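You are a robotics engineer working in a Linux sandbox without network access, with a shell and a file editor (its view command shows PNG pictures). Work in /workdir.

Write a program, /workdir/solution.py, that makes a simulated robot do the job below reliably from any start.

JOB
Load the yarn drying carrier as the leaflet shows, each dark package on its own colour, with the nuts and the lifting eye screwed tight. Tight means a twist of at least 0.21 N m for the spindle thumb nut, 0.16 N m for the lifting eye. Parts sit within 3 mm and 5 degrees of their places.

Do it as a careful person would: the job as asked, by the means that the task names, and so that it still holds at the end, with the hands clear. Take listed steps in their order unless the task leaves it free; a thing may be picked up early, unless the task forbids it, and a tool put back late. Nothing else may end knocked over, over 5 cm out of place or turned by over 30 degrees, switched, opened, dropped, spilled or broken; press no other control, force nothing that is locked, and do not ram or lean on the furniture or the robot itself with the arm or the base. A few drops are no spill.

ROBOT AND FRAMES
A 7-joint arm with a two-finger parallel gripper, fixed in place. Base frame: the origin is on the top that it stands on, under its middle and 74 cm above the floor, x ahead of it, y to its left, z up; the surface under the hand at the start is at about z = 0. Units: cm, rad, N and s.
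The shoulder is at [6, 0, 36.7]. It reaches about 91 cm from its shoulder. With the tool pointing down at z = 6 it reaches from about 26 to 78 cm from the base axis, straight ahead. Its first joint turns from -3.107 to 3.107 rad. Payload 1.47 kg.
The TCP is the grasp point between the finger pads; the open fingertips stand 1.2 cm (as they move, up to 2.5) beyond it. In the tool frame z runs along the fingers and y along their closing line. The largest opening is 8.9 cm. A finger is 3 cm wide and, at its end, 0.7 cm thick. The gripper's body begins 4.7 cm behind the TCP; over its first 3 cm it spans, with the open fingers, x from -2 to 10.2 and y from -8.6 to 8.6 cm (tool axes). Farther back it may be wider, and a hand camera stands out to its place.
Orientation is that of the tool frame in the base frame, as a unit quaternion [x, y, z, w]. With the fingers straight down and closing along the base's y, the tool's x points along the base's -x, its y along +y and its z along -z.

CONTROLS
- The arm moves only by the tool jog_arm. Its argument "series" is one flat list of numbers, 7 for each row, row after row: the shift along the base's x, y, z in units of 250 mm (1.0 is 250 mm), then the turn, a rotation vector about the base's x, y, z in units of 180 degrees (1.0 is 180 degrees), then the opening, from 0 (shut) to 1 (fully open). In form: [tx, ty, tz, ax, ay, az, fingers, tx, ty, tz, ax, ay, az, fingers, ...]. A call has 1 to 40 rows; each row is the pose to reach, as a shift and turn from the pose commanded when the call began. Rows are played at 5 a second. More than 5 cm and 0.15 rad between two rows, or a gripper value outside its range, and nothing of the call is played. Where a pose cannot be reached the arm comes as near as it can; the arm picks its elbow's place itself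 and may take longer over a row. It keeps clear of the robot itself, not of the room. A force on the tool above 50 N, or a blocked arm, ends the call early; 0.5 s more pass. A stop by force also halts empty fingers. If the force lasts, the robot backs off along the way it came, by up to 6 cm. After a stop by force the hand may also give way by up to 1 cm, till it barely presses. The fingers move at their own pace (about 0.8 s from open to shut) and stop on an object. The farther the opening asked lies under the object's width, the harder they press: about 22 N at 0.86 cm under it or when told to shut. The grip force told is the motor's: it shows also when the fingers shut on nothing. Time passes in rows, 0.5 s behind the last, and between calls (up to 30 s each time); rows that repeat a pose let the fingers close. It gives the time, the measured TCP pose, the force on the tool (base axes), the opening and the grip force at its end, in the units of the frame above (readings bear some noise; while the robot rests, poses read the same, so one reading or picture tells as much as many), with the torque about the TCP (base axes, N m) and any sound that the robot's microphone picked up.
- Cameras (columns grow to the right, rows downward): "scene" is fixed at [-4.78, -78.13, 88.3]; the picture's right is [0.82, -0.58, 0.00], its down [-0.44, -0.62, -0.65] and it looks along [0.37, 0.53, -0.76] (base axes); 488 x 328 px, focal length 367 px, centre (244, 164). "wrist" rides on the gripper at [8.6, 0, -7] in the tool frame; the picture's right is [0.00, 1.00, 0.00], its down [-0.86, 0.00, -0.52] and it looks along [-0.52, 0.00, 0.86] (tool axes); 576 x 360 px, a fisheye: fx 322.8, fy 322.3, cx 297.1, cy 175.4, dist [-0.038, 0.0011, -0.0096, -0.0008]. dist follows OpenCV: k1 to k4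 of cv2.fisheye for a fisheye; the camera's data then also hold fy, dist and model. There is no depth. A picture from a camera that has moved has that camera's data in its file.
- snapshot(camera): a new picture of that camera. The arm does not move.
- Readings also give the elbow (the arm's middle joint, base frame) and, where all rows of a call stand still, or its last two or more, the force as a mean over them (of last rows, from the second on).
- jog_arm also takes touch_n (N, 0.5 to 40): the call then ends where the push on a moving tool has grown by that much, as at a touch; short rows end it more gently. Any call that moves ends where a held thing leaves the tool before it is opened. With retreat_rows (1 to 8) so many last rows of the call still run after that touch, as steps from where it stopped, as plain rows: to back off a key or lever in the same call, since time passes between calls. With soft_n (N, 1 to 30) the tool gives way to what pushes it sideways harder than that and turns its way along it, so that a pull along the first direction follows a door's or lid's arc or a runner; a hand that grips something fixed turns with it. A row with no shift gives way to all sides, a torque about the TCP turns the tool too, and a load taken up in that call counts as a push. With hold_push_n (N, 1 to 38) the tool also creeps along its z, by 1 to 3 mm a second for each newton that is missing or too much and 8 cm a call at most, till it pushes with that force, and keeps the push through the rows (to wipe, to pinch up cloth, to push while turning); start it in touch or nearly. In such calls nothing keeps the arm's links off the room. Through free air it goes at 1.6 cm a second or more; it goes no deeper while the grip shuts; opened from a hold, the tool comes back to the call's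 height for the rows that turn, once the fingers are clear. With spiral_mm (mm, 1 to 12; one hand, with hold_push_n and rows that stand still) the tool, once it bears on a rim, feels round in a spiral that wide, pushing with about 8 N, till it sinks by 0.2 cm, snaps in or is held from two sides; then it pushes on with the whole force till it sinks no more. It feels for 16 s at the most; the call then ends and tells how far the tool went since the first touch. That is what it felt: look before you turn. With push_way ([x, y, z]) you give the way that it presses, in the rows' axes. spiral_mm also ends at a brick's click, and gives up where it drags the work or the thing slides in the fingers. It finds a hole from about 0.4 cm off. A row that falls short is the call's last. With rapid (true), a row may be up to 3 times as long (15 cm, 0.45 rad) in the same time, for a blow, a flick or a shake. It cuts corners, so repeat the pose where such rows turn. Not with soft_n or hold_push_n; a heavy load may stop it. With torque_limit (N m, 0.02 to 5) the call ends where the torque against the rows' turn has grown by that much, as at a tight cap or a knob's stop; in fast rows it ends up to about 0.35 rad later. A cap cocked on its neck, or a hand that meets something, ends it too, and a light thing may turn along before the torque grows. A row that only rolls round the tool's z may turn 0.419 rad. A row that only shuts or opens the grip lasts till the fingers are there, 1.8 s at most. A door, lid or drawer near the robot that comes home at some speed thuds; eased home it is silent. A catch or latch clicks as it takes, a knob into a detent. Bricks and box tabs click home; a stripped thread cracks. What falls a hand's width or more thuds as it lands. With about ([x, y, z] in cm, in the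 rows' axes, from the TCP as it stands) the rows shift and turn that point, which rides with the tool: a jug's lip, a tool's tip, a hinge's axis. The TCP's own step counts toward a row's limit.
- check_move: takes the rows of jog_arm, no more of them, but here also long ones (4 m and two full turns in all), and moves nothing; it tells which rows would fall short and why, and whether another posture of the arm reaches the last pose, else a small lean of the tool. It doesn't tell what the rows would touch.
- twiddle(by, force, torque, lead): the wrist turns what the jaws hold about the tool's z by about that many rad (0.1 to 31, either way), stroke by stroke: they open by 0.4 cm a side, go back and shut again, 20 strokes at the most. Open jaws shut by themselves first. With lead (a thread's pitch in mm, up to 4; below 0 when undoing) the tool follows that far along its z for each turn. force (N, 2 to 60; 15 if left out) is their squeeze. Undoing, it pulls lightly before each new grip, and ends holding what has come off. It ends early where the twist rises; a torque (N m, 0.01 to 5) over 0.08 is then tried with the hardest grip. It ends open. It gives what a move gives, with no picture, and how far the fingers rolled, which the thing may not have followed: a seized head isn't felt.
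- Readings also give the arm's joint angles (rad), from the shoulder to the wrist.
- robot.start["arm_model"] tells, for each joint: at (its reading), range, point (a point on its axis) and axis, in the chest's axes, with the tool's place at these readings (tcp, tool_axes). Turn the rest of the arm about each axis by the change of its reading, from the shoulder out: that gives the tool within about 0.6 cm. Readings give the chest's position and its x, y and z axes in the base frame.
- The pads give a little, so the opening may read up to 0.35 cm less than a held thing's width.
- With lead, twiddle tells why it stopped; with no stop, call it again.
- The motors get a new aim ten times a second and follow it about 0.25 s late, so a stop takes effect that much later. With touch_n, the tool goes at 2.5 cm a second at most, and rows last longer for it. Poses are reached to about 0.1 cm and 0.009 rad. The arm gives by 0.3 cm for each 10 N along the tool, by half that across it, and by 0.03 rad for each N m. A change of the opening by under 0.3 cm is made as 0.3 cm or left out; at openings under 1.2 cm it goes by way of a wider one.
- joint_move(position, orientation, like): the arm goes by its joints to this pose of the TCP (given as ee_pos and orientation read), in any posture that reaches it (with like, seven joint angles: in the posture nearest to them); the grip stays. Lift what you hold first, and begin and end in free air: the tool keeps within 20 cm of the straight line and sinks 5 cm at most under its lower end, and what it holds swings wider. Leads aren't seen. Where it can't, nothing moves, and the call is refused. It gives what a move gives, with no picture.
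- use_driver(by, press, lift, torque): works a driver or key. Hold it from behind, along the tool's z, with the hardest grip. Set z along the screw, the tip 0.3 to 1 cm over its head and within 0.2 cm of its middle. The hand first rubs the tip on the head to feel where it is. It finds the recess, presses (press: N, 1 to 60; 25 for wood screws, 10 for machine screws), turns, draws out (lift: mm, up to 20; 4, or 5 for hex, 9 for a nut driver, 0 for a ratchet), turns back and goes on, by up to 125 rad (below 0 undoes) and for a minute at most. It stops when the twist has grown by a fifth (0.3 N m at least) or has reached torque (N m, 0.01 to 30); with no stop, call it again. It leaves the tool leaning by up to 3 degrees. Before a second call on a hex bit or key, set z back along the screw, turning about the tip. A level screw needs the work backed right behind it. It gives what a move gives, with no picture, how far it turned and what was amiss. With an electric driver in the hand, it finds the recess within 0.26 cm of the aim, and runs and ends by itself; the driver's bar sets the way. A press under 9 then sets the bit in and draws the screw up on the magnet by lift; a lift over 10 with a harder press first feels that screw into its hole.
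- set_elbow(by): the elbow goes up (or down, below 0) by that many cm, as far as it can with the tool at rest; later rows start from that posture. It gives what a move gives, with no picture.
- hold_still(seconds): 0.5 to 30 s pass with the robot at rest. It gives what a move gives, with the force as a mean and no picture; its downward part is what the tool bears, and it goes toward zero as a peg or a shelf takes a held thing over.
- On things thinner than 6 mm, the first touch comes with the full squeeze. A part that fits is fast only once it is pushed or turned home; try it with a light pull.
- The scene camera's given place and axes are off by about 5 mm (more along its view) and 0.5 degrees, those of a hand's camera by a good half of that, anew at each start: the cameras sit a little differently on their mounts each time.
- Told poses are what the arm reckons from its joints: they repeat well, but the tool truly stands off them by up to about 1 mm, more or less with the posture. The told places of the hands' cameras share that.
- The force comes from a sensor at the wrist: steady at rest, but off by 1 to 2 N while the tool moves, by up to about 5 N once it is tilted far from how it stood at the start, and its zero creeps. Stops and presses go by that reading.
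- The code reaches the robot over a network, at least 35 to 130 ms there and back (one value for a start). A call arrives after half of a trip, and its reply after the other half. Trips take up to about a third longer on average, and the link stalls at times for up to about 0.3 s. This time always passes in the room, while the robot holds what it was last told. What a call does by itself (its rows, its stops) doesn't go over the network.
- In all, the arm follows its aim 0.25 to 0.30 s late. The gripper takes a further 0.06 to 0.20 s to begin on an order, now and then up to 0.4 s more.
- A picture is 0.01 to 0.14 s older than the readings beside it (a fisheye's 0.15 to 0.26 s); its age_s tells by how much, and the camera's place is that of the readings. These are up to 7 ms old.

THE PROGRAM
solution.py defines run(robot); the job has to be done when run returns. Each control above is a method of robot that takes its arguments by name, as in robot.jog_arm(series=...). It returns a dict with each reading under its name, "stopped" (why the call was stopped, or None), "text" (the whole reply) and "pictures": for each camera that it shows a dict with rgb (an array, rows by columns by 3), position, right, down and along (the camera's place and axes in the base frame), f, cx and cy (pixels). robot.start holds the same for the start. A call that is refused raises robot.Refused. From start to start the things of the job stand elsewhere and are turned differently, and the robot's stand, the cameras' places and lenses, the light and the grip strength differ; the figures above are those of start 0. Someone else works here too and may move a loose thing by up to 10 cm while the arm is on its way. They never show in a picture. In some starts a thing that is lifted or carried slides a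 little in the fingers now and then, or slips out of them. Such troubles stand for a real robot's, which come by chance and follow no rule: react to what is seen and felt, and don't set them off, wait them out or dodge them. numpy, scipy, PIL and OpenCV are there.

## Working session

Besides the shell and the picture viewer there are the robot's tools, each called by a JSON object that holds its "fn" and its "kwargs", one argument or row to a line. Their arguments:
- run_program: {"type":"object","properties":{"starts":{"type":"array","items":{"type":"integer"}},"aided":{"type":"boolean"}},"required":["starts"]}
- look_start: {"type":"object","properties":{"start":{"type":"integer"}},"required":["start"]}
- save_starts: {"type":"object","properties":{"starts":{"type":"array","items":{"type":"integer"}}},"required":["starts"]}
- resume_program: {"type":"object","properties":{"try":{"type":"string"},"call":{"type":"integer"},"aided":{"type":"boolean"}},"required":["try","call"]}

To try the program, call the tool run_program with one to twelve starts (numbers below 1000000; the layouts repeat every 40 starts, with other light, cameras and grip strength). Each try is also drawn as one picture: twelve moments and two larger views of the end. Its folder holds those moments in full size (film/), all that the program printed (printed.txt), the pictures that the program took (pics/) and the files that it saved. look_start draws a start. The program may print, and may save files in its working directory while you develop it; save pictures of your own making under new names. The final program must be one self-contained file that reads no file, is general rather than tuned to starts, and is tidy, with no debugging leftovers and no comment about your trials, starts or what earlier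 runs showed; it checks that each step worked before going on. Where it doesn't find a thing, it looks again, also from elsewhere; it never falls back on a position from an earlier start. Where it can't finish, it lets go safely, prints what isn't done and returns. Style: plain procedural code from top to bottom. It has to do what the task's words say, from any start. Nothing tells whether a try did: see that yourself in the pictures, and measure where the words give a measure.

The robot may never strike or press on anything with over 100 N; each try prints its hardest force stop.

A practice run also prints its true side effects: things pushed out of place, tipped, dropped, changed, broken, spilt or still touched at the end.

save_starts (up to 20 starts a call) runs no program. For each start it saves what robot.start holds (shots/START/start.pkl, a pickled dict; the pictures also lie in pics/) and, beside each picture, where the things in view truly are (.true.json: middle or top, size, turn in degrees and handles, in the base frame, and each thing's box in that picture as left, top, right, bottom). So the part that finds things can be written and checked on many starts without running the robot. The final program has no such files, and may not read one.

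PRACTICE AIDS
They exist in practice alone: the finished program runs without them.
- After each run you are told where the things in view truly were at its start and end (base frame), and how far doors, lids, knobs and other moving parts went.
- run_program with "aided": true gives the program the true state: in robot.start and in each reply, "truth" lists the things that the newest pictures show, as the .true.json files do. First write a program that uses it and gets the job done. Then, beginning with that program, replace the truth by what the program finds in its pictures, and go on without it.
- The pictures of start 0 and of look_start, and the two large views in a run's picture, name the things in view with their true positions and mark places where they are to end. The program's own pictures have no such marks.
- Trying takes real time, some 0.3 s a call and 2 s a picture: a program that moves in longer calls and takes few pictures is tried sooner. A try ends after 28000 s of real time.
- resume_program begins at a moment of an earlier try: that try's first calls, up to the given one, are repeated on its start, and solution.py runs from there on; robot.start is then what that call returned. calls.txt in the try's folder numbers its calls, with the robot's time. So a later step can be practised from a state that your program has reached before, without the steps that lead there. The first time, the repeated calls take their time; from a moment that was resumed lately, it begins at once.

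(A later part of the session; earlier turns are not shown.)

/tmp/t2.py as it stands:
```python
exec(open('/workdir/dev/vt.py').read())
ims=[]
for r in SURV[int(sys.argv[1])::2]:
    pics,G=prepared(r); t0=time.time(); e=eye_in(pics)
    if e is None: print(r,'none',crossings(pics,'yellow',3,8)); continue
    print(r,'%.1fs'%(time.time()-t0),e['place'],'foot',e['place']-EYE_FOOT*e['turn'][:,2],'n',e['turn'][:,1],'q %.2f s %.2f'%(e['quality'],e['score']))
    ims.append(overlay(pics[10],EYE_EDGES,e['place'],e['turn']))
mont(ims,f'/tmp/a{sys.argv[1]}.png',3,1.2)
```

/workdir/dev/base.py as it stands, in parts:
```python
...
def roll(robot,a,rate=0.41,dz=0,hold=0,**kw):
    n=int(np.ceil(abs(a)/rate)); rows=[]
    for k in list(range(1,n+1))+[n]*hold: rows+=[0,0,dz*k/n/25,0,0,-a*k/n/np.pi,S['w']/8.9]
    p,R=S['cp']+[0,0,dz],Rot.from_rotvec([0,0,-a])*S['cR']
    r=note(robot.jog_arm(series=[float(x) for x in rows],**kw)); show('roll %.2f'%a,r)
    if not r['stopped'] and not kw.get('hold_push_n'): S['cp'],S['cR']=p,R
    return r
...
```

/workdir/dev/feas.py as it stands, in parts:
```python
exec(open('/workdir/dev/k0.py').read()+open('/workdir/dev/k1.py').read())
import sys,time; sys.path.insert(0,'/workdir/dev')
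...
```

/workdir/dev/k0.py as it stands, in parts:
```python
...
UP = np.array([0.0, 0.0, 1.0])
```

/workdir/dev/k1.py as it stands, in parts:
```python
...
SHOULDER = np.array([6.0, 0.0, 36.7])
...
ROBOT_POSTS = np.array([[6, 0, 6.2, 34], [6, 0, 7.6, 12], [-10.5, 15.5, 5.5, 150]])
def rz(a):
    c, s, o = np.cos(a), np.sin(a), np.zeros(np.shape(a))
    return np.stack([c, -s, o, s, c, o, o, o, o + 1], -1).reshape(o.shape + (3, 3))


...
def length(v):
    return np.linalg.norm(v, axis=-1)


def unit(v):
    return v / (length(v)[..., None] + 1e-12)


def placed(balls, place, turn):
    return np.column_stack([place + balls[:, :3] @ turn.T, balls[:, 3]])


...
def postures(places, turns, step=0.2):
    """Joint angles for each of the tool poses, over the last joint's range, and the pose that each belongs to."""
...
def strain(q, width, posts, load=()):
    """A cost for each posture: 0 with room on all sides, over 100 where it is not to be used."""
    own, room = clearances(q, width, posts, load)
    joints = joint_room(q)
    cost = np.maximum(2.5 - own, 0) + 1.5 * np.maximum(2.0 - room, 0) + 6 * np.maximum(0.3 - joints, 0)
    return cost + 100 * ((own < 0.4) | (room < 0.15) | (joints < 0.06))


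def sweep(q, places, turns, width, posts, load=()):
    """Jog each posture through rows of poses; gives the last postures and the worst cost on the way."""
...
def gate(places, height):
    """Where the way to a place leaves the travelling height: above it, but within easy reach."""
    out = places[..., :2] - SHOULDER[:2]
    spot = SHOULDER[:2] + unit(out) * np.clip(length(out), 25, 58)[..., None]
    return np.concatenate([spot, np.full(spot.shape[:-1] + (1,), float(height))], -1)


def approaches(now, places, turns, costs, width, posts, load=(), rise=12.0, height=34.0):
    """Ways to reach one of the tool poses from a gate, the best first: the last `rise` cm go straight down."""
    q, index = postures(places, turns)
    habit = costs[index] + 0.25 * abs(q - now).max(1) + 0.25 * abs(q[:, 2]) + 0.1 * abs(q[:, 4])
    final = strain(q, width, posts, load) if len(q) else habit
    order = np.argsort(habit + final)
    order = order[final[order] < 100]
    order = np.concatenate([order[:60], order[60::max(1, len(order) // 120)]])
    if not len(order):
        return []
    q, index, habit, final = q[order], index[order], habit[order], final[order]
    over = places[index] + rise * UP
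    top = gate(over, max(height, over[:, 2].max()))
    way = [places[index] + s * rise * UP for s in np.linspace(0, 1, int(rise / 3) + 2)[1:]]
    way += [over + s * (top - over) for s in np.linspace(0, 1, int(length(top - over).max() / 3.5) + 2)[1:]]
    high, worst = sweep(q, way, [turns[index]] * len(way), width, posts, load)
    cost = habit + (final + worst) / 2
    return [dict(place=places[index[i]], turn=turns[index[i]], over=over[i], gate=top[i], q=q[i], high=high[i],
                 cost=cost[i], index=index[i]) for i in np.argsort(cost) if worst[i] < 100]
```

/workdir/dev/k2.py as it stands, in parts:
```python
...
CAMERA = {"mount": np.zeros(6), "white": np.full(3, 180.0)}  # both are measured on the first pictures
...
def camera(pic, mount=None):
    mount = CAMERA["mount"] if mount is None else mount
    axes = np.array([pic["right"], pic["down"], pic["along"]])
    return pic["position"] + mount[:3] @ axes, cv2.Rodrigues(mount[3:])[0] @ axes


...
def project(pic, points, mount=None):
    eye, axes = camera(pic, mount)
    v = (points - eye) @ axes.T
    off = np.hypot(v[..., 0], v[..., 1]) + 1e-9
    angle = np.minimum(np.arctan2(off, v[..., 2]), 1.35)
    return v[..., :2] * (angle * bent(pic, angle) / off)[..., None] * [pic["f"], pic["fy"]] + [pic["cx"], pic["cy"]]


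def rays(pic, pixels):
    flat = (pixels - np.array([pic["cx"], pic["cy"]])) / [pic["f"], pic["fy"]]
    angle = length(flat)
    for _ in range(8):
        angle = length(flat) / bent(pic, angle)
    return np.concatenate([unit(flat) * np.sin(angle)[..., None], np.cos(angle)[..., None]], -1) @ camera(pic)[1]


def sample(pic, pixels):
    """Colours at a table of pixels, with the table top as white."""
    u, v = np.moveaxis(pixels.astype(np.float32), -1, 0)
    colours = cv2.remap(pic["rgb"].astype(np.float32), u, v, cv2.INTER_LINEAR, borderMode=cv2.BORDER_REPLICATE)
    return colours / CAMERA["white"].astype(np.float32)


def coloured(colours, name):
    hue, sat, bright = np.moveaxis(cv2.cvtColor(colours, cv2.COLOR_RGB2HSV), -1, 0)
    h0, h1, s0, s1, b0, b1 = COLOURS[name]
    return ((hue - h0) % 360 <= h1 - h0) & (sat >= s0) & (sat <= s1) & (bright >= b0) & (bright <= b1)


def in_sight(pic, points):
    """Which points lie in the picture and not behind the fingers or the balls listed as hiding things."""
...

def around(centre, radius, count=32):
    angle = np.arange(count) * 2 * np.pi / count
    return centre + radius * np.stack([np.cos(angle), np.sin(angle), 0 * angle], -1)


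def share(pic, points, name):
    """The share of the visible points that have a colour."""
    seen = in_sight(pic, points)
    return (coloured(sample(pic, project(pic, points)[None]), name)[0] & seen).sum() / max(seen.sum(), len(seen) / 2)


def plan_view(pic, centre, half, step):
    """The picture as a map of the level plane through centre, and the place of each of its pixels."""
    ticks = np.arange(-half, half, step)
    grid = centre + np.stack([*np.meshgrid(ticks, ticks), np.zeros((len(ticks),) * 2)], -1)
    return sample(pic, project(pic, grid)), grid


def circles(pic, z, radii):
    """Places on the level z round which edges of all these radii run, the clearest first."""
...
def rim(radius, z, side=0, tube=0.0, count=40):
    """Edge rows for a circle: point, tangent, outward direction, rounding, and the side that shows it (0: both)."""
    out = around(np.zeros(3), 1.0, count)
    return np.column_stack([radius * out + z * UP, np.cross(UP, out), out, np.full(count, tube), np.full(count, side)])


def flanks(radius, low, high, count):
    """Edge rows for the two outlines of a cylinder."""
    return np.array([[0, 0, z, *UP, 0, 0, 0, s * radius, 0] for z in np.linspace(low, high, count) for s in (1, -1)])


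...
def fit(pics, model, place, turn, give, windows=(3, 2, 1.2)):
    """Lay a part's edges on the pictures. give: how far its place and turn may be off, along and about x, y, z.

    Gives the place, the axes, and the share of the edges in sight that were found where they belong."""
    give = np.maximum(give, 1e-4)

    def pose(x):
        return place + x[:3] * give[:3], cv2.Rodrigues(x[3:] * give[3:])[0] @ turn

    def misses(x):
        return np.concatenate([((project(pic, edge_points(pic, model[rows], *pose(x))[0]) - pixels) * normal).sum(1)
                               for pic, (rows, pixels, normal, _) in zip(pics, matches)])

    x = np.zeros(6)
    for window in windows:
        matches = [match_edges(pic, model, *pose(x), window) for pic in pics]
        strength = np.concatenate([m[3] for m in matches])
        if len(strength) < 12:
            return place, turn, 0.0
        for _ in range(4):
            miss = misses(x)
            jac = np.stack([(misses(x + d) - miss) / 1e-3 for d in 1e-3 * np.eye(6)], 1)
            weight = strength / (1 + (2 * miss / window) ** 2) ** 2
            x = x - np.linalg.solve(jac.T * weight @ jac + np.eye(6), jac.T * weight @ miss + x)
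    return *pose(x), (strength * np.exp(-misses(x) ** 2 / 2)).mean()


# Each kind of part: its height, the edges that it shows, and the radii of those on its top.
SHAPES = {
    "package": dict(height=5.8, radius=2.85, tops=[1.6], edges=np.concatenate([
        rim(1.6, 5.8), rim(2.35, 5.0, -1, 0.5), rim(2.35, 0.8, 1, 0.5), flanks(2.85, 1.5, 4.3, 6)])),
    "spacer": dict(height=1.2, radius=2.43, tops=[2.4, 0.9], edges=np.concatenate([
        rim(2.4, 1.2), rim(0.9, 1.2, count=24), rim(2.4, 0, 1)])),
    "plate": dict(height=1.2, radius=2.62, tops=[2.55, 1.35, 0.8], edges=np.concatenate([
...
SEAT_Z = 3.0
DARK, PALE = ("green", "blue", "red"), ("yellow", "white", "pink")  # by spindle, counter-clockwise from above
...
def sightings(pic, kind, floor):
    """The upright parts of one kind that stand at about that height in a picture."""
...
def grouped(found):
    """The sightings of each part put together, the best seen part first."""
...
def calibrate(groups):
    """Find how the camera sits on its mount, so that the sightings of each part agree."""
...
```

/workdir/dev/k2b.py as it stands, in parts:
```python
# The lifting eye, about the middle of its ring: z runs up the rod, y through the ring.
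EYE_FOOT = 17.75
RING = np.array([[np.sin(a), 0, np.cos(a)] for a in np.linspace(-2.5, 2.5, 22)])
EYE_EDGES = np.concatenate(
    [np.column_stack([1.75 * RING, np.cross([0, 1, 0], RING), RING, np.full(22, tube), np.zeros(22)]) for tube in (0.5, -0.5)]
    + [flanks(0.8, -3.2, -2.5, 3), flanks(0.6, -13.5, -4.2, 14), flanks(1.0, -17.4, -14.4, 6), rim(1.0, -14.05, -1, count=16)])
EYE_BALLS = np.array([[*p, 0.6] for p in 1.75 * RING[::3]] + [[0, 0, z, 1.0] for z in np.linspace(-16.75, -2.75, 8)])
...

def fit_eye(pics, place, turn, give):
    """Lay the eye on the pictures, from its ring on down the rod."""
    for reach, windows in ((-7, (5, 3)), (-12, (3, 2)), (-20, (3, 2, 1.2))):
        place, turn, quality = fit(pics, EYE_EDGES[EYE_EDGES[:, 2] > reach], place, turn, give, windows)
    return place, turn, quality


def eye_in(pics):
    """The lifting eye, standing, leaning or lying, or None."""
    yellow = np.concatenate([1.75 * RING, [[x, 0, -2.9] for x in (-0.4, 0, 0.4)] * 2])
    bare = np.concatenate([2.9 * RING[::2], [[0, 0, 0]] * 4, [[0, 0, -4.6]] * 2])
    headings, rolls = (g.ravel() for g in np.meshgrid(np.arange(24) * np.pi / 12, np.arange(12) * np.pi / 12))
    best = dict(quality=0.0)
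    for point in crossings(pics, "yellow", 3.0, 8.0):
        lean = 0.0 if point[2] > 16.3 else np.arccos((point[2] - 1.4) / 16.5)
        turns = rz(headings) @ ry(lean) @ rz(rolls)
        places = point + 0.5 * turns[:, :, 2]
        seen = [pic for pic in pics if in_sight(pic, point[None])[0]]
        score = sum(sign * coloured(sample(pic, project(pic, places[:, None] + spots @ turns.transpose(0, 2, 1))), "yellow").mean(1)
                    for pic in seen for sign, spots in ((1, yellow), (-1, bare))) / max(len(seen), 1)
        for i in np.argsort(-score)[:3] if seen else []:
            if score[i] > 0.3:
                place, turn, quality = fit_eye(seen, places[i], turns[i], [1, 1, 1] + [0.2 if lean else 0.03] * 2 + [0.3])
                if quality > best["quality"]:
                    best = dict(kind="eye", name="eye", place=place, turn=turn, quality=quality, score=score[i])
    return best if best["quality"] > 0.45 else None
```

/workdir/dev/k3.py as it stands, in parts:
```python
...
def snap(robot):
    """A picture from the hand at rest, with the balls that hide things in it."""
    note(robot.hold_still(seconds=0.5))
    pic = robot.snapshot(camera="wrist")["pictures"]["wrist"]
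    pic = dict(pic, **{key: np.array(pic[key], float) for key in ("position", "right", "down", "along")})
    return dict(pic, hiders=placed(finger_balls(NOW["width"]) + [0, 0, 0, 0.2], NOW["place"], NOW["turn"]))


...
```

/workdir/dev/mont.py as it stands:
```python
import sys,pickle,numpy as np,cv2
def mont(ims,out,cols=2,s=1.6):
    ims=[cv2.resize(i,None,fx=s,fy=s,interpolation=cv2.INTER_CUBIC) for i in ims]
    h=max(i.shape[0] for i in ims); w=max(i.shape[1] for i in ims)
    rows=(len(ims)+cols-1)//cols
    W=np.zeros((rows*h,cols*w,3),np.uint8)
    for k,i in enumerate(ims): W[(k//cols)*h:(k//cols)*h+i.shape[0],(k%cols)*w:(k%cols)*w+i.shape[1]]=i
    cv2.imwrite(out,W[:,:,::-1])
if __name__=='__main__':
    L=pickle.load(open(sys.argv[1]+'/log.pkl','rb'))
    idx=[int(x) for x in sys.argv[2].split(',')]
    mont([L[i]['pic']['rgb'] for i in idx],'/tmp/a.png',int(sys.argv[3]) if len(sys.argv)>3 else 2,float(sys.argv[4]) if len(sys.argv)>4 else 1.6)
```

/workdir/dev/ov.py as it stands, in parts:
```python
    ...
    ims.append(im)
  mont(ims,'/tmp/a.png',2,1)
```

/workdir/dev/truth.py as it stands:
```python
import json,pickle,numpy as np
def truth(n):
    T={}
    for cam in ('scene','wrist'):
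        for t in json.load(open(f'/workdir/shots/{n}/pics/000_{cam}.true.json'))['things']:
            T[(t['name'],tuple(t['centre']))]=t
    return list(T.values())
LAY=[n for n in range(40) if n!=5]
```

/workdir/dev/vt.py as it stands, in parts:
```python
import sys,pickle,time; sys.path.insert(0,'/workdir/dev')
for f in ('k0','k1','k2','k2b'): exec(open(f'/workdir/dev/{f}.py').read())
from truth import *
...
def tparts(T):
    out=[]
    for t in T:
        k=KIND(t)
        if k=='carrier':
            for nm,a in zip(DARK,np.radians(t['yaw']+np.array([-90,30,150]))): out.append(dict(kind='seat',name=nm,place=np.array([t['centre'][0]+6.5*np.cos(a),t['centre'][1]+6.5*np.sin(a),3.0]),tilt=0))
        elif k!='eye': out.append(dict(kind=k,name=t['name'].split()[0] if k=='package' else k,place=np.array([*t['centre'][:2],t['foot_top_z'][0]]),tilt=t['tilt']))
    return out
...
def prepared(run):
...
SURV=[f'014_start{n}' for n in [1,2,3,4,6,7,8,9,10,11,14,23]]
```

View /tmp/a1.png

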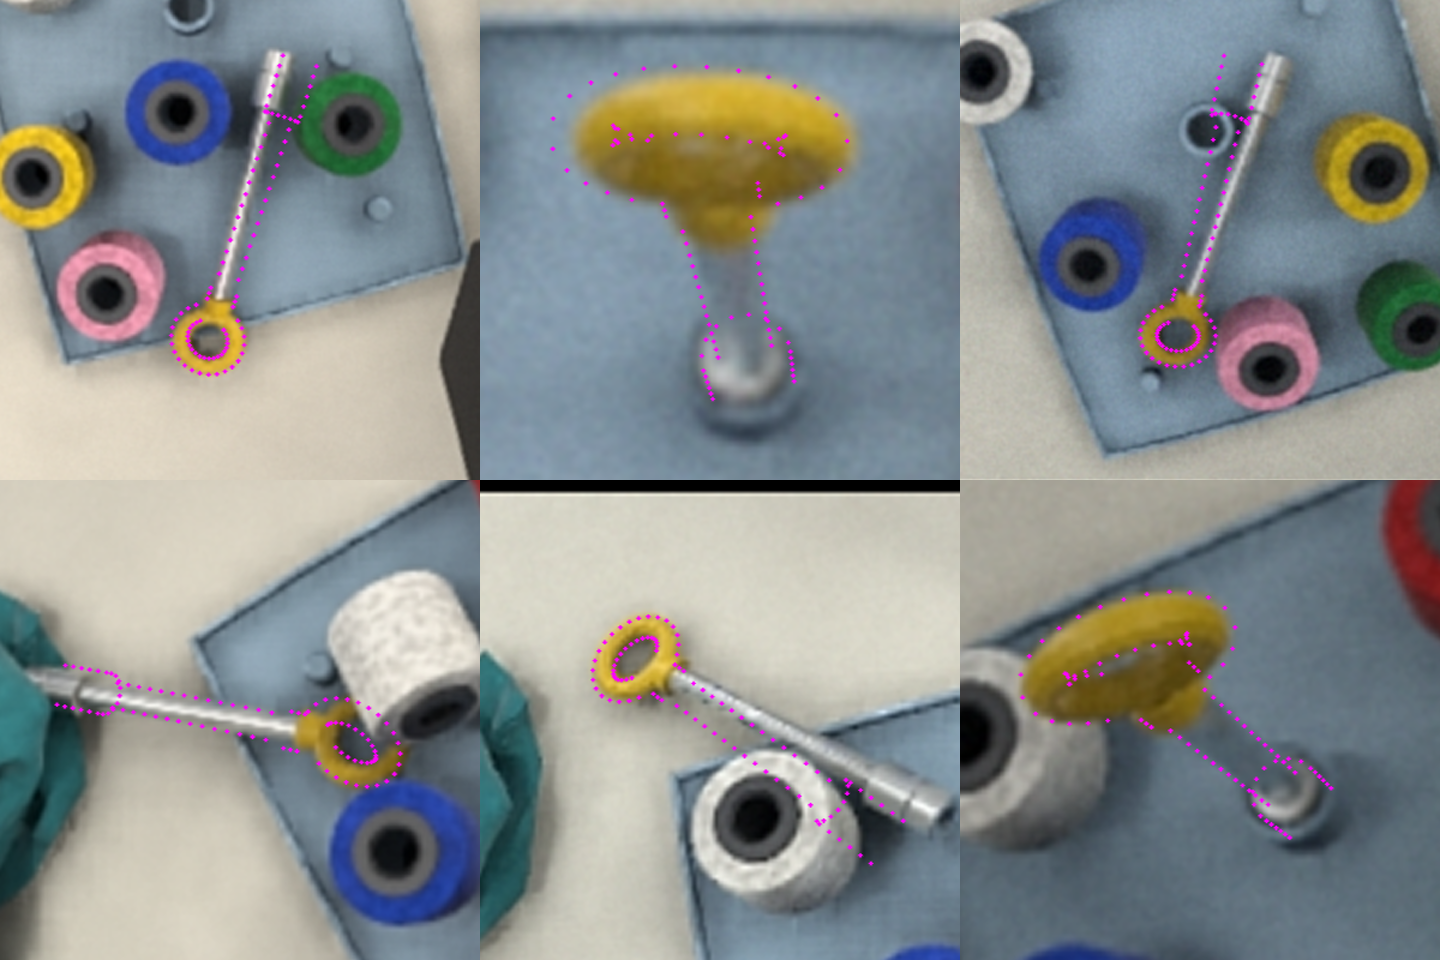

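```bash
cd /workdir; python3 - <<'E'
s=open('dev/k2b.py').read()
a=s.index('def fit_eye('); b=s.index('def eye_in(')
s=s[:a]+'''def rod_contrast(pic, place, turns):
    """For each way that the eye may point from its ring, how clearly a bar of the rod's width runs there."""
    axis = turns[:, :, 2]
    across = unit(np.cross(axis, place - camera(pic)[0]))
    line = place - axis[:, None] * np.linspace(4.5, 13.5, 14)[:, None]
    points = line[:, :, None] + across[:, None, None] * np.linspace(-0.8, 0.8, 9)[:, None]
    colours = sample(pic, project(pic, points).reshape(len(turns), -1, 2)).reshape(points.shape)
    profile = (colours * in_sight(pic, line)[..., None, None]).mean(1)
    return length(np.diff(profile, axis=1)).sum(1)


def fit_eye(pics, place, turn, give):
    """Lay the eye on the pictures: first its ring, then the way that its rod points, then all of it."""
    place, turn, _ = fit(pics, EYE_EDGES[EYE_EDGES[:, 2] > -4], place, turn, give, (5, 3, 2))
    steps = [np.linspace(-1.5 * g, 1.5 * g, 2 * int(g / 0.012) + 1) * (g > 0.012) for g in give[3:5]]
    swings = np.stack([*np.meshgrid(*steps), np.zeros((len(steps[1]), len(steps[0])))], -1).reshape(-1, 3)
    turns = turn @ Rotation.from_rotvec(swings).as_matrix()
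    contrast = sum(rod_contrast(pic, place, turns) for pic in pics)
    turn = turns[np.argmax(contrast * (1 - 0.05 * length(swings / np.maximum(give[3:], 0.01)) ** 2))]
    return fit(pics, EYE_EDGES, place, turn, give, (2, 1.5, 1.2))


'''+s[b:]
open('dev/k2b.py','w').write(s)
s=open('dev/k2.py').read()
s=s.replace("cv2.Rodrigues(x[3:] * give[3:])[0] @ turn","turn @ cv2.Rodrigues(x[3:] * give[3:])[0]")
s=s.replace("give: how far its place and turn may be off, along and about x, y, z.","give: how far it may be off along the base's axes and about its own.")
open('dev/k2.py','w').write(s)
E
(python3 /tmp/t2.py 0 > /tmp/o0 2>&1 & python3 /tmp/t2.py 1 > /tmp/o1 2>&1; wait); cat /tmp/o0 /tmp/o1; grep -h -o "the tool went since the first touch': [^}]*" runs/0*/printed.txt | head -3
```

```text
014_start1 2.9s [39.36 49.12  0.88] foot [21.67 48.8   2.37] n [0.08 0.05 1.  ] q 0.67 s 0.84
014_start3 2.0s [34.45 46.7  18.5 ] foot [33.98 46.22  0.77] n [ 1.   -0.08 -0.02] q 0.56 s 0.47
014_start6 6.6s [20.81 34.09  1.43] foot [36.26 42.8   2.2 ] n [ 0.18 -0.4   0.9 ] q 0.63 s 0.72
014_start8 3.4s [24.22 47.25  1.34] foot [37.12 35.08  0.52] n [0.29 0.25 0.92] q 0.64 s 0.76
014_start10 2.0s [31.87 34.63 18.8 ] foot [31.63 33.54  1.08] n [ 0.23  0.97 -0.06] q 0.50 s 0.44
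014_start14 4.9s [53.82 28.58  1.65] foot [48.03 11.82  2.34] n [ 0.31 -0.07  0.95] q 0.72 s 0.71
014_start2 1.9s [15.38 46.06  1.89] foot [31.12 37.85  2.14] n [0.11 0.24 0.97] q 0.62 s 0.89
014_start4 1.4s [33.32 51.22 18.26] foot [33.06 50.    0.56] n [-1.    0.1   0.01] q 0.55 s 0.57
014_start7 1.6s [23.08 56.22  2.22] foot [37.11 45.36  2.28] n [0.09 0.13 0.99] q 0.59 s 0.62
014_start9 6.2s [35.28 28.82  3.6 ] foot [46.85 42.06  1.22] n [-0.49  0.55  0.67] q 0.52 s 0.40
014_start11 6.2s [51.22 55.37  0.71] foot [38.55 43.31  3.77] n [0.21 0.03 0.98] q 0.72 s 0.85
014_start23 2.6s [33.7  37.66 18.1 ] foot [33.6  37.37  0.35] n [-1.   -0.03  0.01] q 0.62 s 0.54
the tool went since the first touch': '[0.01, -0.02, -1.09]', 'stopped in row 4': 'it sank and bears again, or is held from two sides; the commanded pose is now the measured one'
the tool went since the first touch': '[-0.2, 0.01, -0.51]', 'stopped in row 6': 'it sank and bears again, or is held from two sides; the commanded pose is now the measured one'
```

```bash
cd /workdir; cat > /tmp/t3.py <<'E'
exec(open('/workdir/dev/vt.py').read())
rows=[]
for r,pl,ft,i in [('014_start1',[39.36,49.12,1.1],[21.67,48.8,1.5],9),('014_start1',[39.36,49.12,1.1],[21.67,48.8,1.5],10),('014_start6',[20.81,34.09,1.1],[36.26,42.8,1.5],9),('014_start8',[24.22,47.25,1.1],[37.12,35.08,1.3],9)]:
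    pics,G=prepared(r); pl=np.array(pl); a=unit(pl-ft); x=unit(np.cross(UP,a))
    u,v=np.meshgrid(np.arange(-20,4,1/60),np.arange(-3,3,1/60))
    P=pl+u[...,None]*a+v[...,None]*x; uv=project(pics[i],P).astype(np.float32)
    im=cv2.remap(pics[i]['rgb'],uv[...,0],uv[...,1],cv2.INTER_CUBIC)
    for k in range(24): cv2.line(im,(k*60,0),(k*60,20),(255,0,0),1); cv2.putText(im,str(k-20),(k*60+2,35),0,.5,(255,0,0),1); cv2.circle(im,(k*60,180),2,(255,0,0),-1)
    for k in range(6): cv2.circle(im,(1200,k*60),2,(255,0,0),-1); cv2.circle(im,(240,k*60),2,(255,0,0),-1)
    rows.append(im)
mont(rows,'/tmp/a.png',1,1)
E
python3 /tmp/t3.py
```

```text
(no output)
```

View /tmp/a.png

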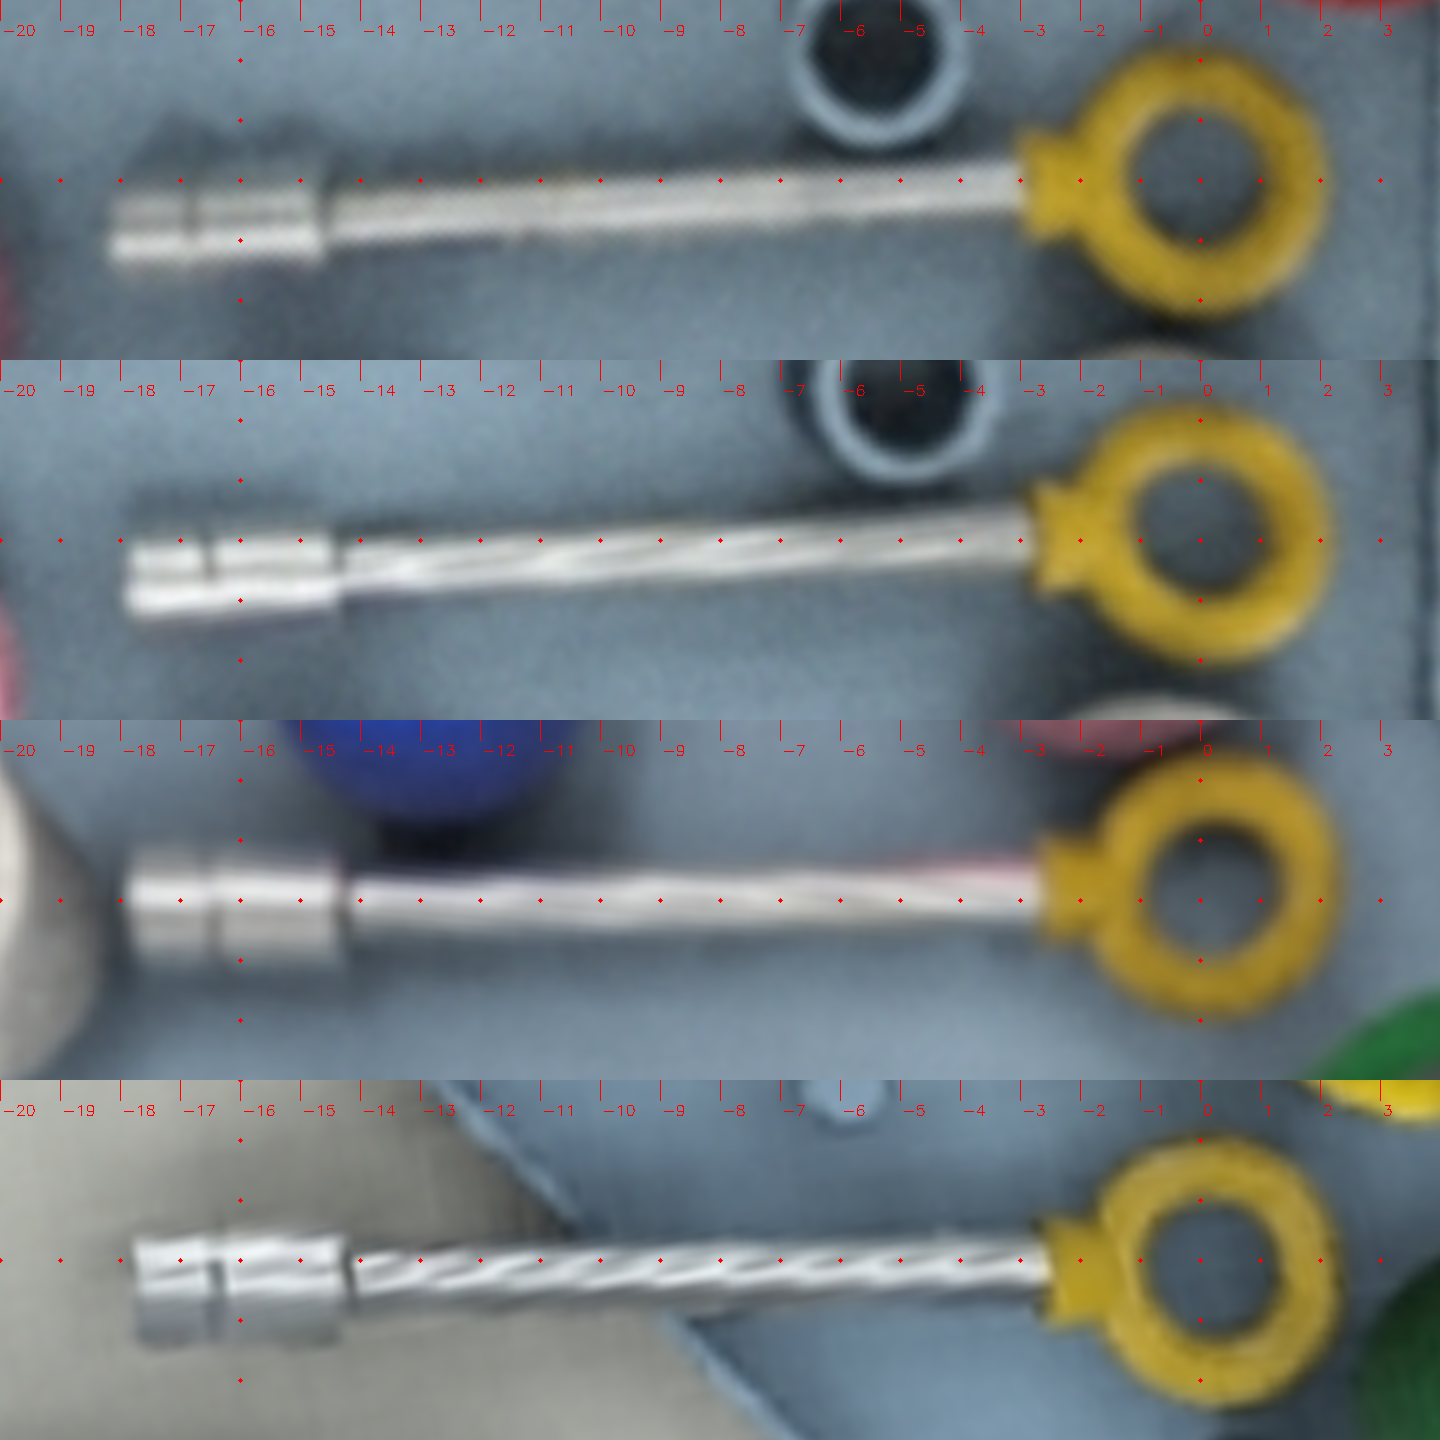

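```bash
cd /workdir; python3 - <<'E'
s=open('dev/k2b.py').read()
s=s.replace("EYE_FOOT = 17.75","EYE_FOOT = 17.8").replace("1.75 * RING","1.72 * RING")
s=s.replace("[flanks(0.8, -3.2, -2.5, 3), flanks(0.6, -13.5, -4.2, 14), flanks(1.0, -17.4, -14.4, 6), rim(1.0, -14.05, -1, count=16)])",
 "[flanks(0.83, -2.7, -2.3, 2), rim(0.83, -2.85, 1, count=16), flanks(0.55, -13.5, -3.8, 12), flanks(0.9, -17.4, -14.8, 5),\n       rim(0.92, -14.35, -1, count=16)])")
open('dev/k2b.py','w').write(s)
s=open('dev/k1.py').read()
a=s.index('def approaches(')
s=s[:a]+'''def approaches(now, places, turns, costs, width, posts, load=(), rise=8.0, back=0.0, height=34.0):
    """Ways to one of the tool poses from a gate, the best first. Each passes a pose over it, from where the hand looks."""
    q, index = postures(places, turns)
    if not len(q):
        return []
    habit = costs[index] + 0.25 * abs(q - now).max(1) + 0.25 * abs(q[:, 2]) + 0.1 * abs(q[:, 4])
    likely = np.argsort(habit)[:6000]
    q, index, habit = q[likely], index[likely], habit[likely]
    final = strain(q, width, posts)
    order = np.argsort(habit + final)
    order = order[final[order] < 100]
    order = np.concatenate([order[:60], order[60::max(1, len(order) // 120)]])
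    if not len(order):
        return []
    q, index, habit, final = q[order], index[order], habit[order], final[order]
    over = places[index] + rise * UP - back * unit(turns[index, :, 0] * [1, 1, 0])
    top = gate(over, max(height, over[:, 2].max()))
    way = [places[index] + s * (over - places[index]) for s in np.linspace(0, 1, int(rise / 3) + 2)[1:]]
    way += [over + s * (top - over) for s in np.linspace(0, 1, int(length(top - over).max() / 3.5) + 2)[1:]]
    high, worst = sweep(q, way, [turns[index]] * len(way), width, posts, load)
    cost = habit + (final + worst) / 2
    return [dict(place=places[index[i]], turn=turns[index[i]], over=over[i], gate=top[i], q=q[i], high=high[i],
                 cost=cost[i], index=index[i]) for i in np.argsort(cost) if worst[i] < 100]
'''
open('dev/k1.py','w').write(s)
s=open('dev/k2.py').read()
s=s.replace('''def around(''','''def masked(pic, balls):
    return dict(pic, hiders=np.concatenate([pic["hiders"], np.reshape(balls, (-1, 4))]))


def around(''',1)
s=s.replace('''# Each kind of part: its height''','''def shifted(model, by):
    return model + np.concatenate([by, np.zeros(8)])


# Each kind of part: its height''',1)
s+='''

def locate(group):
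    """The place of a part that its sightings agree on."""
    height = SHAPES[group[0]["kind"]]["height"]
    lhs, rhs = np.diag([0, 0, 0.03]), 0.03 * (group[0]["place"][2] + height) * UP
    for one in group:
        eye, ray = camera(one["pic"])[0], rays(one["pic"], one["pixel"])
        across = (np.eye(3) - np.outer(ray, ray)) * one["merit"] * (60 / length(one["place"] - eye)) ** 2
        lhs, rhs = lhs + across, rhs + across @ eye
    return np.linalg.solve(lhs, rhs) - height * UP


def clutter(pic, part, yaws):
    """For each yaw of the hand, how much lies where the fingertips would come down beside a low part."""
    view, grid = plan_view(pic, part["place"] + 0.7 * UP, 6.0, 0.1)
    view = cv2.GaussianBlur(np.sqrt(view + 0.05), (0, 0), 1.0)
    edges = np.clip(length(np.concatenate([cv2.Sobel(view, -1, *d) for d in ((1, 0), (0, 1))], 2)) / 0.12 - 0.5, 0, 1)
    local = abs((grid - part["place"]).reshape(-1, 3) @ rz(yaws))
    beside = local[..., 1] - SHAPES[part["kind"]]["radius"]
    prints = (local[..., 0] < 1.7) & (beside > 0.45) & (beside < 1.6)
    return prints @ edges.ravel() / prints.sum(1)
'''
open('dev/k2.py','w').write(s)
E
cat > dev/k4.py <<'E'


# ---------------------------------------------------------------- what is on the table

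LAYERS = [("package", DARK), ("spacer", ("spacer",) * 3), ("package", PALE), ("plate", ("plate",) * 3), ("nut", ("nut",) * 3)]
SPINDLES, TIP_Z, STUD_Z = around(np.zeros(3), 6.5, 3), 18.3, 4.0
YAWS = np.arange(24) * np.pi / 12
PARTS = []  # the loose parts: kind, name, place and axes
CARRIER = {}  # its place and axes
STACKS = ([], [], [])  # the kinds of the parts on each spindle, from below


def spindle(index, z=0.0):
    return CARRIER["place"] + CARRIER["turn"] @ SPINDLES[index] + z * UP


def stack_top(kinds):
    return SEAT_Z + sum(SHAPES[kind]["height"] for kind in kinds)


def middle(part):
    return part["place"] + (0 if part["kind"] == "eye" else SHAPES[part["kind"]]["height"] / 2) * part["turn"][:, 2]


def balls_of(part):
    if part["kind"] == "eye":
        return placed(EYE_BALLS, part["place"], part["turn"])
    return np.array([[*middle(part), SHAPES[part["kind"]]["radius"]]])


def posts_of(part):
    if part["kind"] == "eye":
        return [[x, y, r, z + r] for x, y, z, r in balls_of(part)]
    shape, upright = SHAPES[part["kind"]], abs(part["turn"][2, 2])
    lean, (x, y, z) = np.sqrt(max(1 - upright ** 2, 0)), middle(part)
    return [[x, y, np.hypot(shape["radius"], lean * shape["height"] / 2), z + upright * shape["height"] / 2 + lean * shape["radius"]]]


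def obstacles(but_part=None, but_spindle=None):
    """All that stands on the table, as upright posts."""
    posts = [[*ROBOT_POSTS[0, :2], 1, 1]] + [post for part in PARTS if part is not but_part for post in posts_of(part)]
    if CARRIER:
        posts.append([*CARRIER["place"][:2], 10.5, SEAT_Z])
        for i in set(range(3)) - {but_spindle}:
            posts += [[*spindle(i)[:2], 2.85, stack_top(STACKS[i][:4])], [*spindle(i)[:2], 1.55 if "nut" in STACKS[i] else 0.75, TIP_Z + 0.4]]
    return np.array(posts)


def stack_balls():
    return [[*spindle(i, z), 2.7] for i in range(3) if STACKS[i] for z in np.arange(4.5, stack_top(STACKS[i][:4]) - 1.4, 1.35)]


def spindle_edges(index):
    """The edges at the top of a spindle and of what is on it, about the spindle's axis."""
    kinds = STACKS[index]
    edges = [shifted(SHAPES[kinds[-1]]["edges"], stack_top(kinds[:-1]) * UP) if kinds else rim(2.0, SEAT_Z)]
    if len(kinds) < 3:
        edges.append(flanks(0.75, stack_top(kinds) + 1, 16.0, 12))
    if len(kinds) < 5:
        edges.append(flanks(0.4, 17.3, 18.1, 4))
    return np.concatenate(edges)


def fit_carrier(pics, place, turn):
    edges = [rim(10.5, SEAT_Z, -1, count=60)]
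    edges += [shifted(np.concatenate([rim(3.4, SEAT_Z, count=60), spindle_edges(i)]), SPINDLES[i]) for i in range(3)]
    return fit(pics, np.concatenate(edges), place, turn, [1, 1, 0, 0, 0, 0.1], (5, 3, 2, 1.2))


def find_carrier(pics):
    """Look for three coloured rings that lie as the carrier's do; tells whether they were found."""
    ticks, guesses = np.arange(-90, 100, 0.5), []
    grid = np.stack([*np.meshgrid(ticks, ticks), np.full((len(ticks),) * 2, SEAT_Z)], -1)
    near = [length(grid - camera(pic)[0]) < 56 for pic in pics]
    seen = [in_sight(pic, grid[cells]) for pic, cells in zip(pics, near)]
    hits, views = np.zeros((3,) + grid.shape[:2], np.float32), np.full(grid.shape[:2], 0.5, np.float32)
    for pic, cells, clear in zip(pics, near, seen):
        colours = sample(pic, project(pic, grid))
        views[cells] += clear
        for i, name in enumerate(DARK):
            hits[i][cells] += coloured(colours, name + " ring")[cells] * clear
    reach = np.hypot(*np.meshgrid(*[np.arange(-10, 11) / 2] * 2))
    band, margin = (reach > 2.1) & (reach < 3.3), reach > 4.2
    rings = [cv2.filter2D(h / views, -1, band / band.sum() - margin / margin.sum() / 2) for h in hits]
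    for yaw in np.arange(48) * np.pi / 24:
        steps = np.round(SPINDLES @ rz(yaw).T * 2).astype(int)
        score = np.min([np.roll(ring, (-dy, -dx), (0, 1)) for ring, (dx, dy, _) in zip(rings, steps)], 0)
        guesses.append((score.max(), grid.reshape(-1, 3)[score.argmax()] * [1, 1, 0], rz(yaw)))
    fits = [fit_carrier(pics, place, turn) for _, place, turn in sorted(guesses, key=lambda g: -g[0])[:3]]
    place, turn, quality = max(fits, key=lambda f: f[2])
    if quality > 0.4:
        CARRIER.update(place=place, turn=turn)
    return quality > 0.4


def missing():
    """The names of the parts that are still to be loaded but have not been seen."""
    names = [names[i] for level, (_, names) in enumerate(LAYERS) for i in range(3) if len(STACKS[i]) <= level] + ["eye"]
    for part in PARTS:
        if part["name"] in names:
            names.remove(part["name"])
    return names


def list_parts(pics, groups):
    PARTS.clear()
    for group in groups:
        kind, name = group[0]["kind"], group[0]["name"]
        if kind != "seat" and name in missing() and sum(one["merit"] for one in group) > 0.17:
            part = dict(kind=kind, name=name, place=locate(group), turn=np.eye(3))
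            steepest = min(group, key=lambda one: length((camera(one["pic"])[0] - one["place"])[:2]) - 20 * one["merit"])
            PARTS.append(dict(part, clutter=np.zeros(len(YAWS)) if kind == "package" else clutter(steepest["pic"], part, YAWS)))
    eye = eye_in(pics)
    if eye:
        PARTS.append(eye)


def ring_of_views(radius, first, last, count):
    """Spots round the robot, out with the hand one way round and back with it the other way."""
    angles = np.linspace(first, last, count)
    return [(SHOULDER + rz(a) @ [radius, 0, 0], side) for side, some in ((-1, angles[::2]), (1, angles[::-2])) for a in some]


def survey(robot):
    """Look the table over from above and list what is on it; looks from more places as long as something is missing."""
    pics, found, carrier_seen = [], [], False
    for views in (ring_of_views(45, -1.4, 1.2, 8), None, ring_of_views(62, -1.5, 1.4, 8), ring_of_views(30, -1.8, 1.8, 6)):
        if views is None:
            heaps = [[middle(p) for p in PARTS if (p["kind"] in ("package", "eye")) == large] for large in (False, True)]
            views = [(np.mean(heap, 0), side) for heap in heaps if heap for side in (1, -1)]
        elif carrier_seen and not missing():
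            break
        fresh = [snap(robot) for target, side in views if view(robot, target, side, obstacles())]
        if not fresh:
            continue
        if not pics and not any(STACKS):
            CAMERA["white"] = table_colour(fresh)
        pics += fresh
        found += [one for pic in fresh for kind in SHAPES
                  for one in sightings(masked(pic, stack_balls()), kind, SEAT_Z if kind == "seat" else 0.4)]
        if not any(STACKS):
            calibrate(grouped(found))
        carrier_seen = carrier_seen or find_carrier(pics)
        list_parts(pics, grouped(found))
    return carrier_seen
E
python3 - <<'E'
s=open('/workdir/dev/k2.py').read()
s=s.replace('''def coloured(''','''def table_colour(pics):
    pixels = np.concatenate([pic["rgb"][::4, ::4].reshape(-1, 3) for pic in pics]).astype(float)
    bright = pixels.mean(1) > np.percentile(pixels.mean(1), 55)
    return np.median(pixels[bright & (np.ptp(pixels, axis=1) < 0.25 * pixels.max(1))], 0)


def coloured(''',1)
open('/workdir/dev/k2.py','w').write(s)
E
sed -i "s/for f in ('k0','k1','k2','k2b')/for f in ('k0','k1','k2','k2b','k3','k4')/" dev/vt.py
cat > /tmp/t4.py <<'E'
exec(open('/workdir/dev/vt.py').read())
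for r in SURV[int(sys.argv[1])::2]:
    pics,G=prepared(r); n=int(r.split('start')[1]); T=tparts(truth(n)); CARRIER.clear(); t0=time.time()
    ok=find_carrier(pics[:8]); t1=time.time(); list_parts(pics,G)
    q=fit_carrier(pics[:8],CARRIER['place'],CARRIER['turn'])[2]
    ce=[length((spindle(i)-[t for t in T if t['kind']=='seat'][i]['place'])[:2]) for i in range(3)]
    E=[]
    for p in PARTS:
        m=[t for t in T if t['name']==p['name'] and t['kind']==p['kind'] and length(t['place']-p['place'])<2]
        if m: E.append(p['place']-m[0]['place'])
        elif p['kind']!='eye': print('  false',p['name'],p['place'])
    E=np.array(E)
    print(n,ok,'%.1fs q%.2f'%(t1-t0,q),np.array(ce),'mean',E.mean(0),'max',abs(E).max(0),missing())
E
(python3 /tmp/t4.py 0 > /tmp/o0 2>&1 & python3 /tmp/t4.py 1 > /tmp/o1 2>&1; wait); cat /tmp/o0 /tmp/o1
```

```text
1 True 1.3s q0.79 [0.17 0.14 0.16] mean [-0.1  -0.03  0.18] max [0.33 0.17 0.43] []
3 True 1.1s q0.82 [0.1  0.11 0.08] mean [0.05 0.03 0.18] max [0.24 0.14 0.58] []
6 True 1.1s q0.76 [0.04 0.09 0.05] mean [-0.03 -0.04  0.18] max [0.12 0.12 0.27] ['blue']
8 True 1.0s q0.80 [0.16 0.14 0.13] mean [-0.04 -0.01  0.18] max [0.24 0.11 0.44] []
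10 True 1.4s q0.78 [0.07 0.17 0.13] mean [0.04 0.09 0.13] max [0.32 0.36 0.38] ['blue']
  false nut [  8.43 -21.32   0.95]
14 True 1.2s q0.82 [0.04 0.04 0.05] mean [0.   0.01 0.23] max [0.37 0.3  0.43] []
2 True 1.3s q0.79 [0.11 0.11 0.04] mean [-0.1   0.08  0.12] max [0.41 0.33 0.34] ['blue']
4 True 1.2s q0.76 [0.06 0.13 0.15] mean [-0.04 -0.02  0.08] max [0.18 0.2  0.32] []
7 True 1.1s q0.80 [0.06 0.13 0.1 ] mean [-0.13 -0.08  0.17] max [0.34 0.42 0.39] ['nut']
9 True 1.2s q0.79 [0.11 0.2  0.17] mean [-0.1  -0.12  0.36] max [0.16 0.22 0.59] ['white']
11 True 1.3s q0.81 [0.12 0.16 0.2 ] mean [0.18 0.1  0.21] max [0.42 0.4  0.43] ['blue']
23 True 1.4s q0.78 [0.19 0.12 0.11] mean [ 0.03 -0.17  0.35] max [0.28 0.68 1.34] ['blue', 'pink']
```

```bash
cd /workdir; cat > /tmp/t5.py <<'E'
exec(open('/workdir/dev/vt.py').read())
Z={k:[] for k in SHAPES}
for r in SURV:
    pics,G=prepared(r); n=int(r.split('start')[1]); T=tparts(truth(n))
    for g in G:
        p=locate(g); m=[t for t in T if t['name']==g[0]['name'] and t['kind']==g[0]['kind'] and length(t['place']-p)<2 and t['tilt']<3]
        if m: Z[g[0]['kind']].append(p[2]-m[0]['place'][2])
    if n in (6,10,2,23):
        t=[t for t in T if t['name']=='blue' and t['kind']=='package'][0]; top=t['place']+5.8*UP
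        for p in pics[9:11]:
            c=cv2.cvtColor(sample(p,project(p,around(top-.4*UP,2.25))[None]),cv2.COLOR_RGB2HSV)[0]; d=cv2.cvtColor(sample(p,project(p,around(top,1.3))[None]),cv2.COLOR_RGB2HSV)[0]
            print(n,np.median(c,0),np.median(d,0),share(p,around(top,1.3),'dark'),[round(float(s),2) for x,s in circles(p,6.2,[1.6]) if length(x-top)<1.5],round(fit([p],SHAPES['package']['edges'],t['place'],np.eye(3),[1,1,.3,0,0,0])[2],2))
for k in Z: print(k,np.mean(Z[k]).round(2),np.std(Z[k]).round(2))
E
python3 /tmp/t5.py
```

```text
2 [227.36   0.76   0.87] [225.36   0.11   0.5 ] 0.375 [0.91] 0.84
2 [227.27   0.78   0.88] [223.37   0.11   0.52] 0.0625 [0.92] 0.76
6 [227.     0.77   0.9 ] [224.83   0.1    0.57] 0.0 [0.93] 0.83
6 [226.99   0.77   0.88] [222.77   0.09   0.56] 0.0 [0.93] 0.81
10 [227.21   0.77   0.83] [224.36   0.12   0.53] 0.25 [0.92] 0.86
10 [227.     0.78   0.82] [223.73   0.1    0.52] 0.21875 [0.91] 0.79
23 [227.11   0.78   0.86] [223.22   0.09   0.5 ] 0.15625 [0.91] 0.89
23 [227.02   0.79   0.87] [221.5    0.08   0.54] 0.0 [0.92] 0.85
package 0.02 0.22
spacer 0.25 0.06
plate 0.3 0.06
nut 0.34 0.13
seat -0.05 0.02
```

```bash
cd /workdir; cat > /tmp/t6.py <<'E'
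exec(open('/workdir/dev/vt.py').read())
Z={k:[] for k in SHAPES}; M=[]
for r in SURV:
    pics,G=prepared(r); n=int(r.split('start')[1]); T=tparts(truth(n)); gs=[];P=[]
    for g in G:
        p=locate(g); m=[t for t in T if t['name']==g[0]['name'] and t['kind']==g[0]['kind'] and length(t['place']-p)<2 and t['tilt']<3]
        if m and len(g)>2: gs.append(g); P.append(m[0]['place']+SHAPES[g[0]['kind']]['height']*UP)
    P=np.array(P); fix=np.array([g[0]['kind']=='spacer' for g in gs]); sp=np.array([.3]*3+[.006]*3)
    def f(x):
        d=x[6:].reshape(-1,3)
        return np.concatenate([np.ravel([project(s['pic'],p,x[:6]*sp)-s['pixel'] for g,p in zip(gs,P+d) for s in g])/.5,x[:6]/2,d[:,2]/np.where(fix,.03,3)])
    x=least_squares(f,np.concatenate([CAMERA['mount']/sp,0*P.ravel()]),loss='soft_l1',max_nfev=25).x; d=x[6:].reshape(-1,3)
    for g,dd in zip(gs,d): Z[g[0]['kind']].append(dd[2])
    M.append([*x[:3]*.3,*np.degrees(x[3:6]*.006),*d[:,:2].mean(0),*d[:,:2].std(0)])
print(np.array(M))
for k in Z: print(k,np.median(Z[k]).round(2),np.std(Z[k]).round(2))
E
python3 /tmp/t6.py
```

```text
[[-0.23 -0.17  0.31  0.02 -0.17  0.43 -0.06 -0.05  0.05  0.07]
 [ 0.63  0.19 -0.14 -0.09 -0.01 -0.11 -0.08  0.03  0.04  0.04]
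 [ 0.23  0.08 -0.26 -0.08  0.18  0.09  0.09  0.01  0.08  0.03]
 [ 0.72  0.23 -0.37 -0.15  0.01  0.21 -0.03 -0.06  0.05  0.04]
 [ 0.14 -0.08 -0.12 -0.08  0.17 -0.05 -0.04 -0.04  0.04  0.03]
 [-0.07  0.11  0.21  0.03  0.16 -0.12 -0.08 -0.04  0.04  0.03]
 [ 0.03  0.04  0.24  0.04  0.19 -0.24 -0.04 -0.05  0.07  0.05]
 [ 0.12  0.3   0.46  0.07  0.08  0.19 -0.08 -0.11  0.04  0.07]
 [-0.2   0.31 -0.33 -0.19 -0.09  0.11  0.05  0.07  0.06  0.05]
 [ 0.24  0.2  -0.43 -0.18 -0.28 -0.16  0.18  0.06  0.05  0.06]
 [-0.31  0.09  0.24  0.01  0.24  0.24 -0.05 -0.03  0.03  0.04]
 [ 0.35  0.38 -0.1  -0.04  0.24 -0.18  0.01 -0.15  0.03  0.04]]
package 0.06 0.21
spacer 0.0 0.0
plate 0.04 0.04
nut 0.13 0.13
seat -0.32 0.05
```

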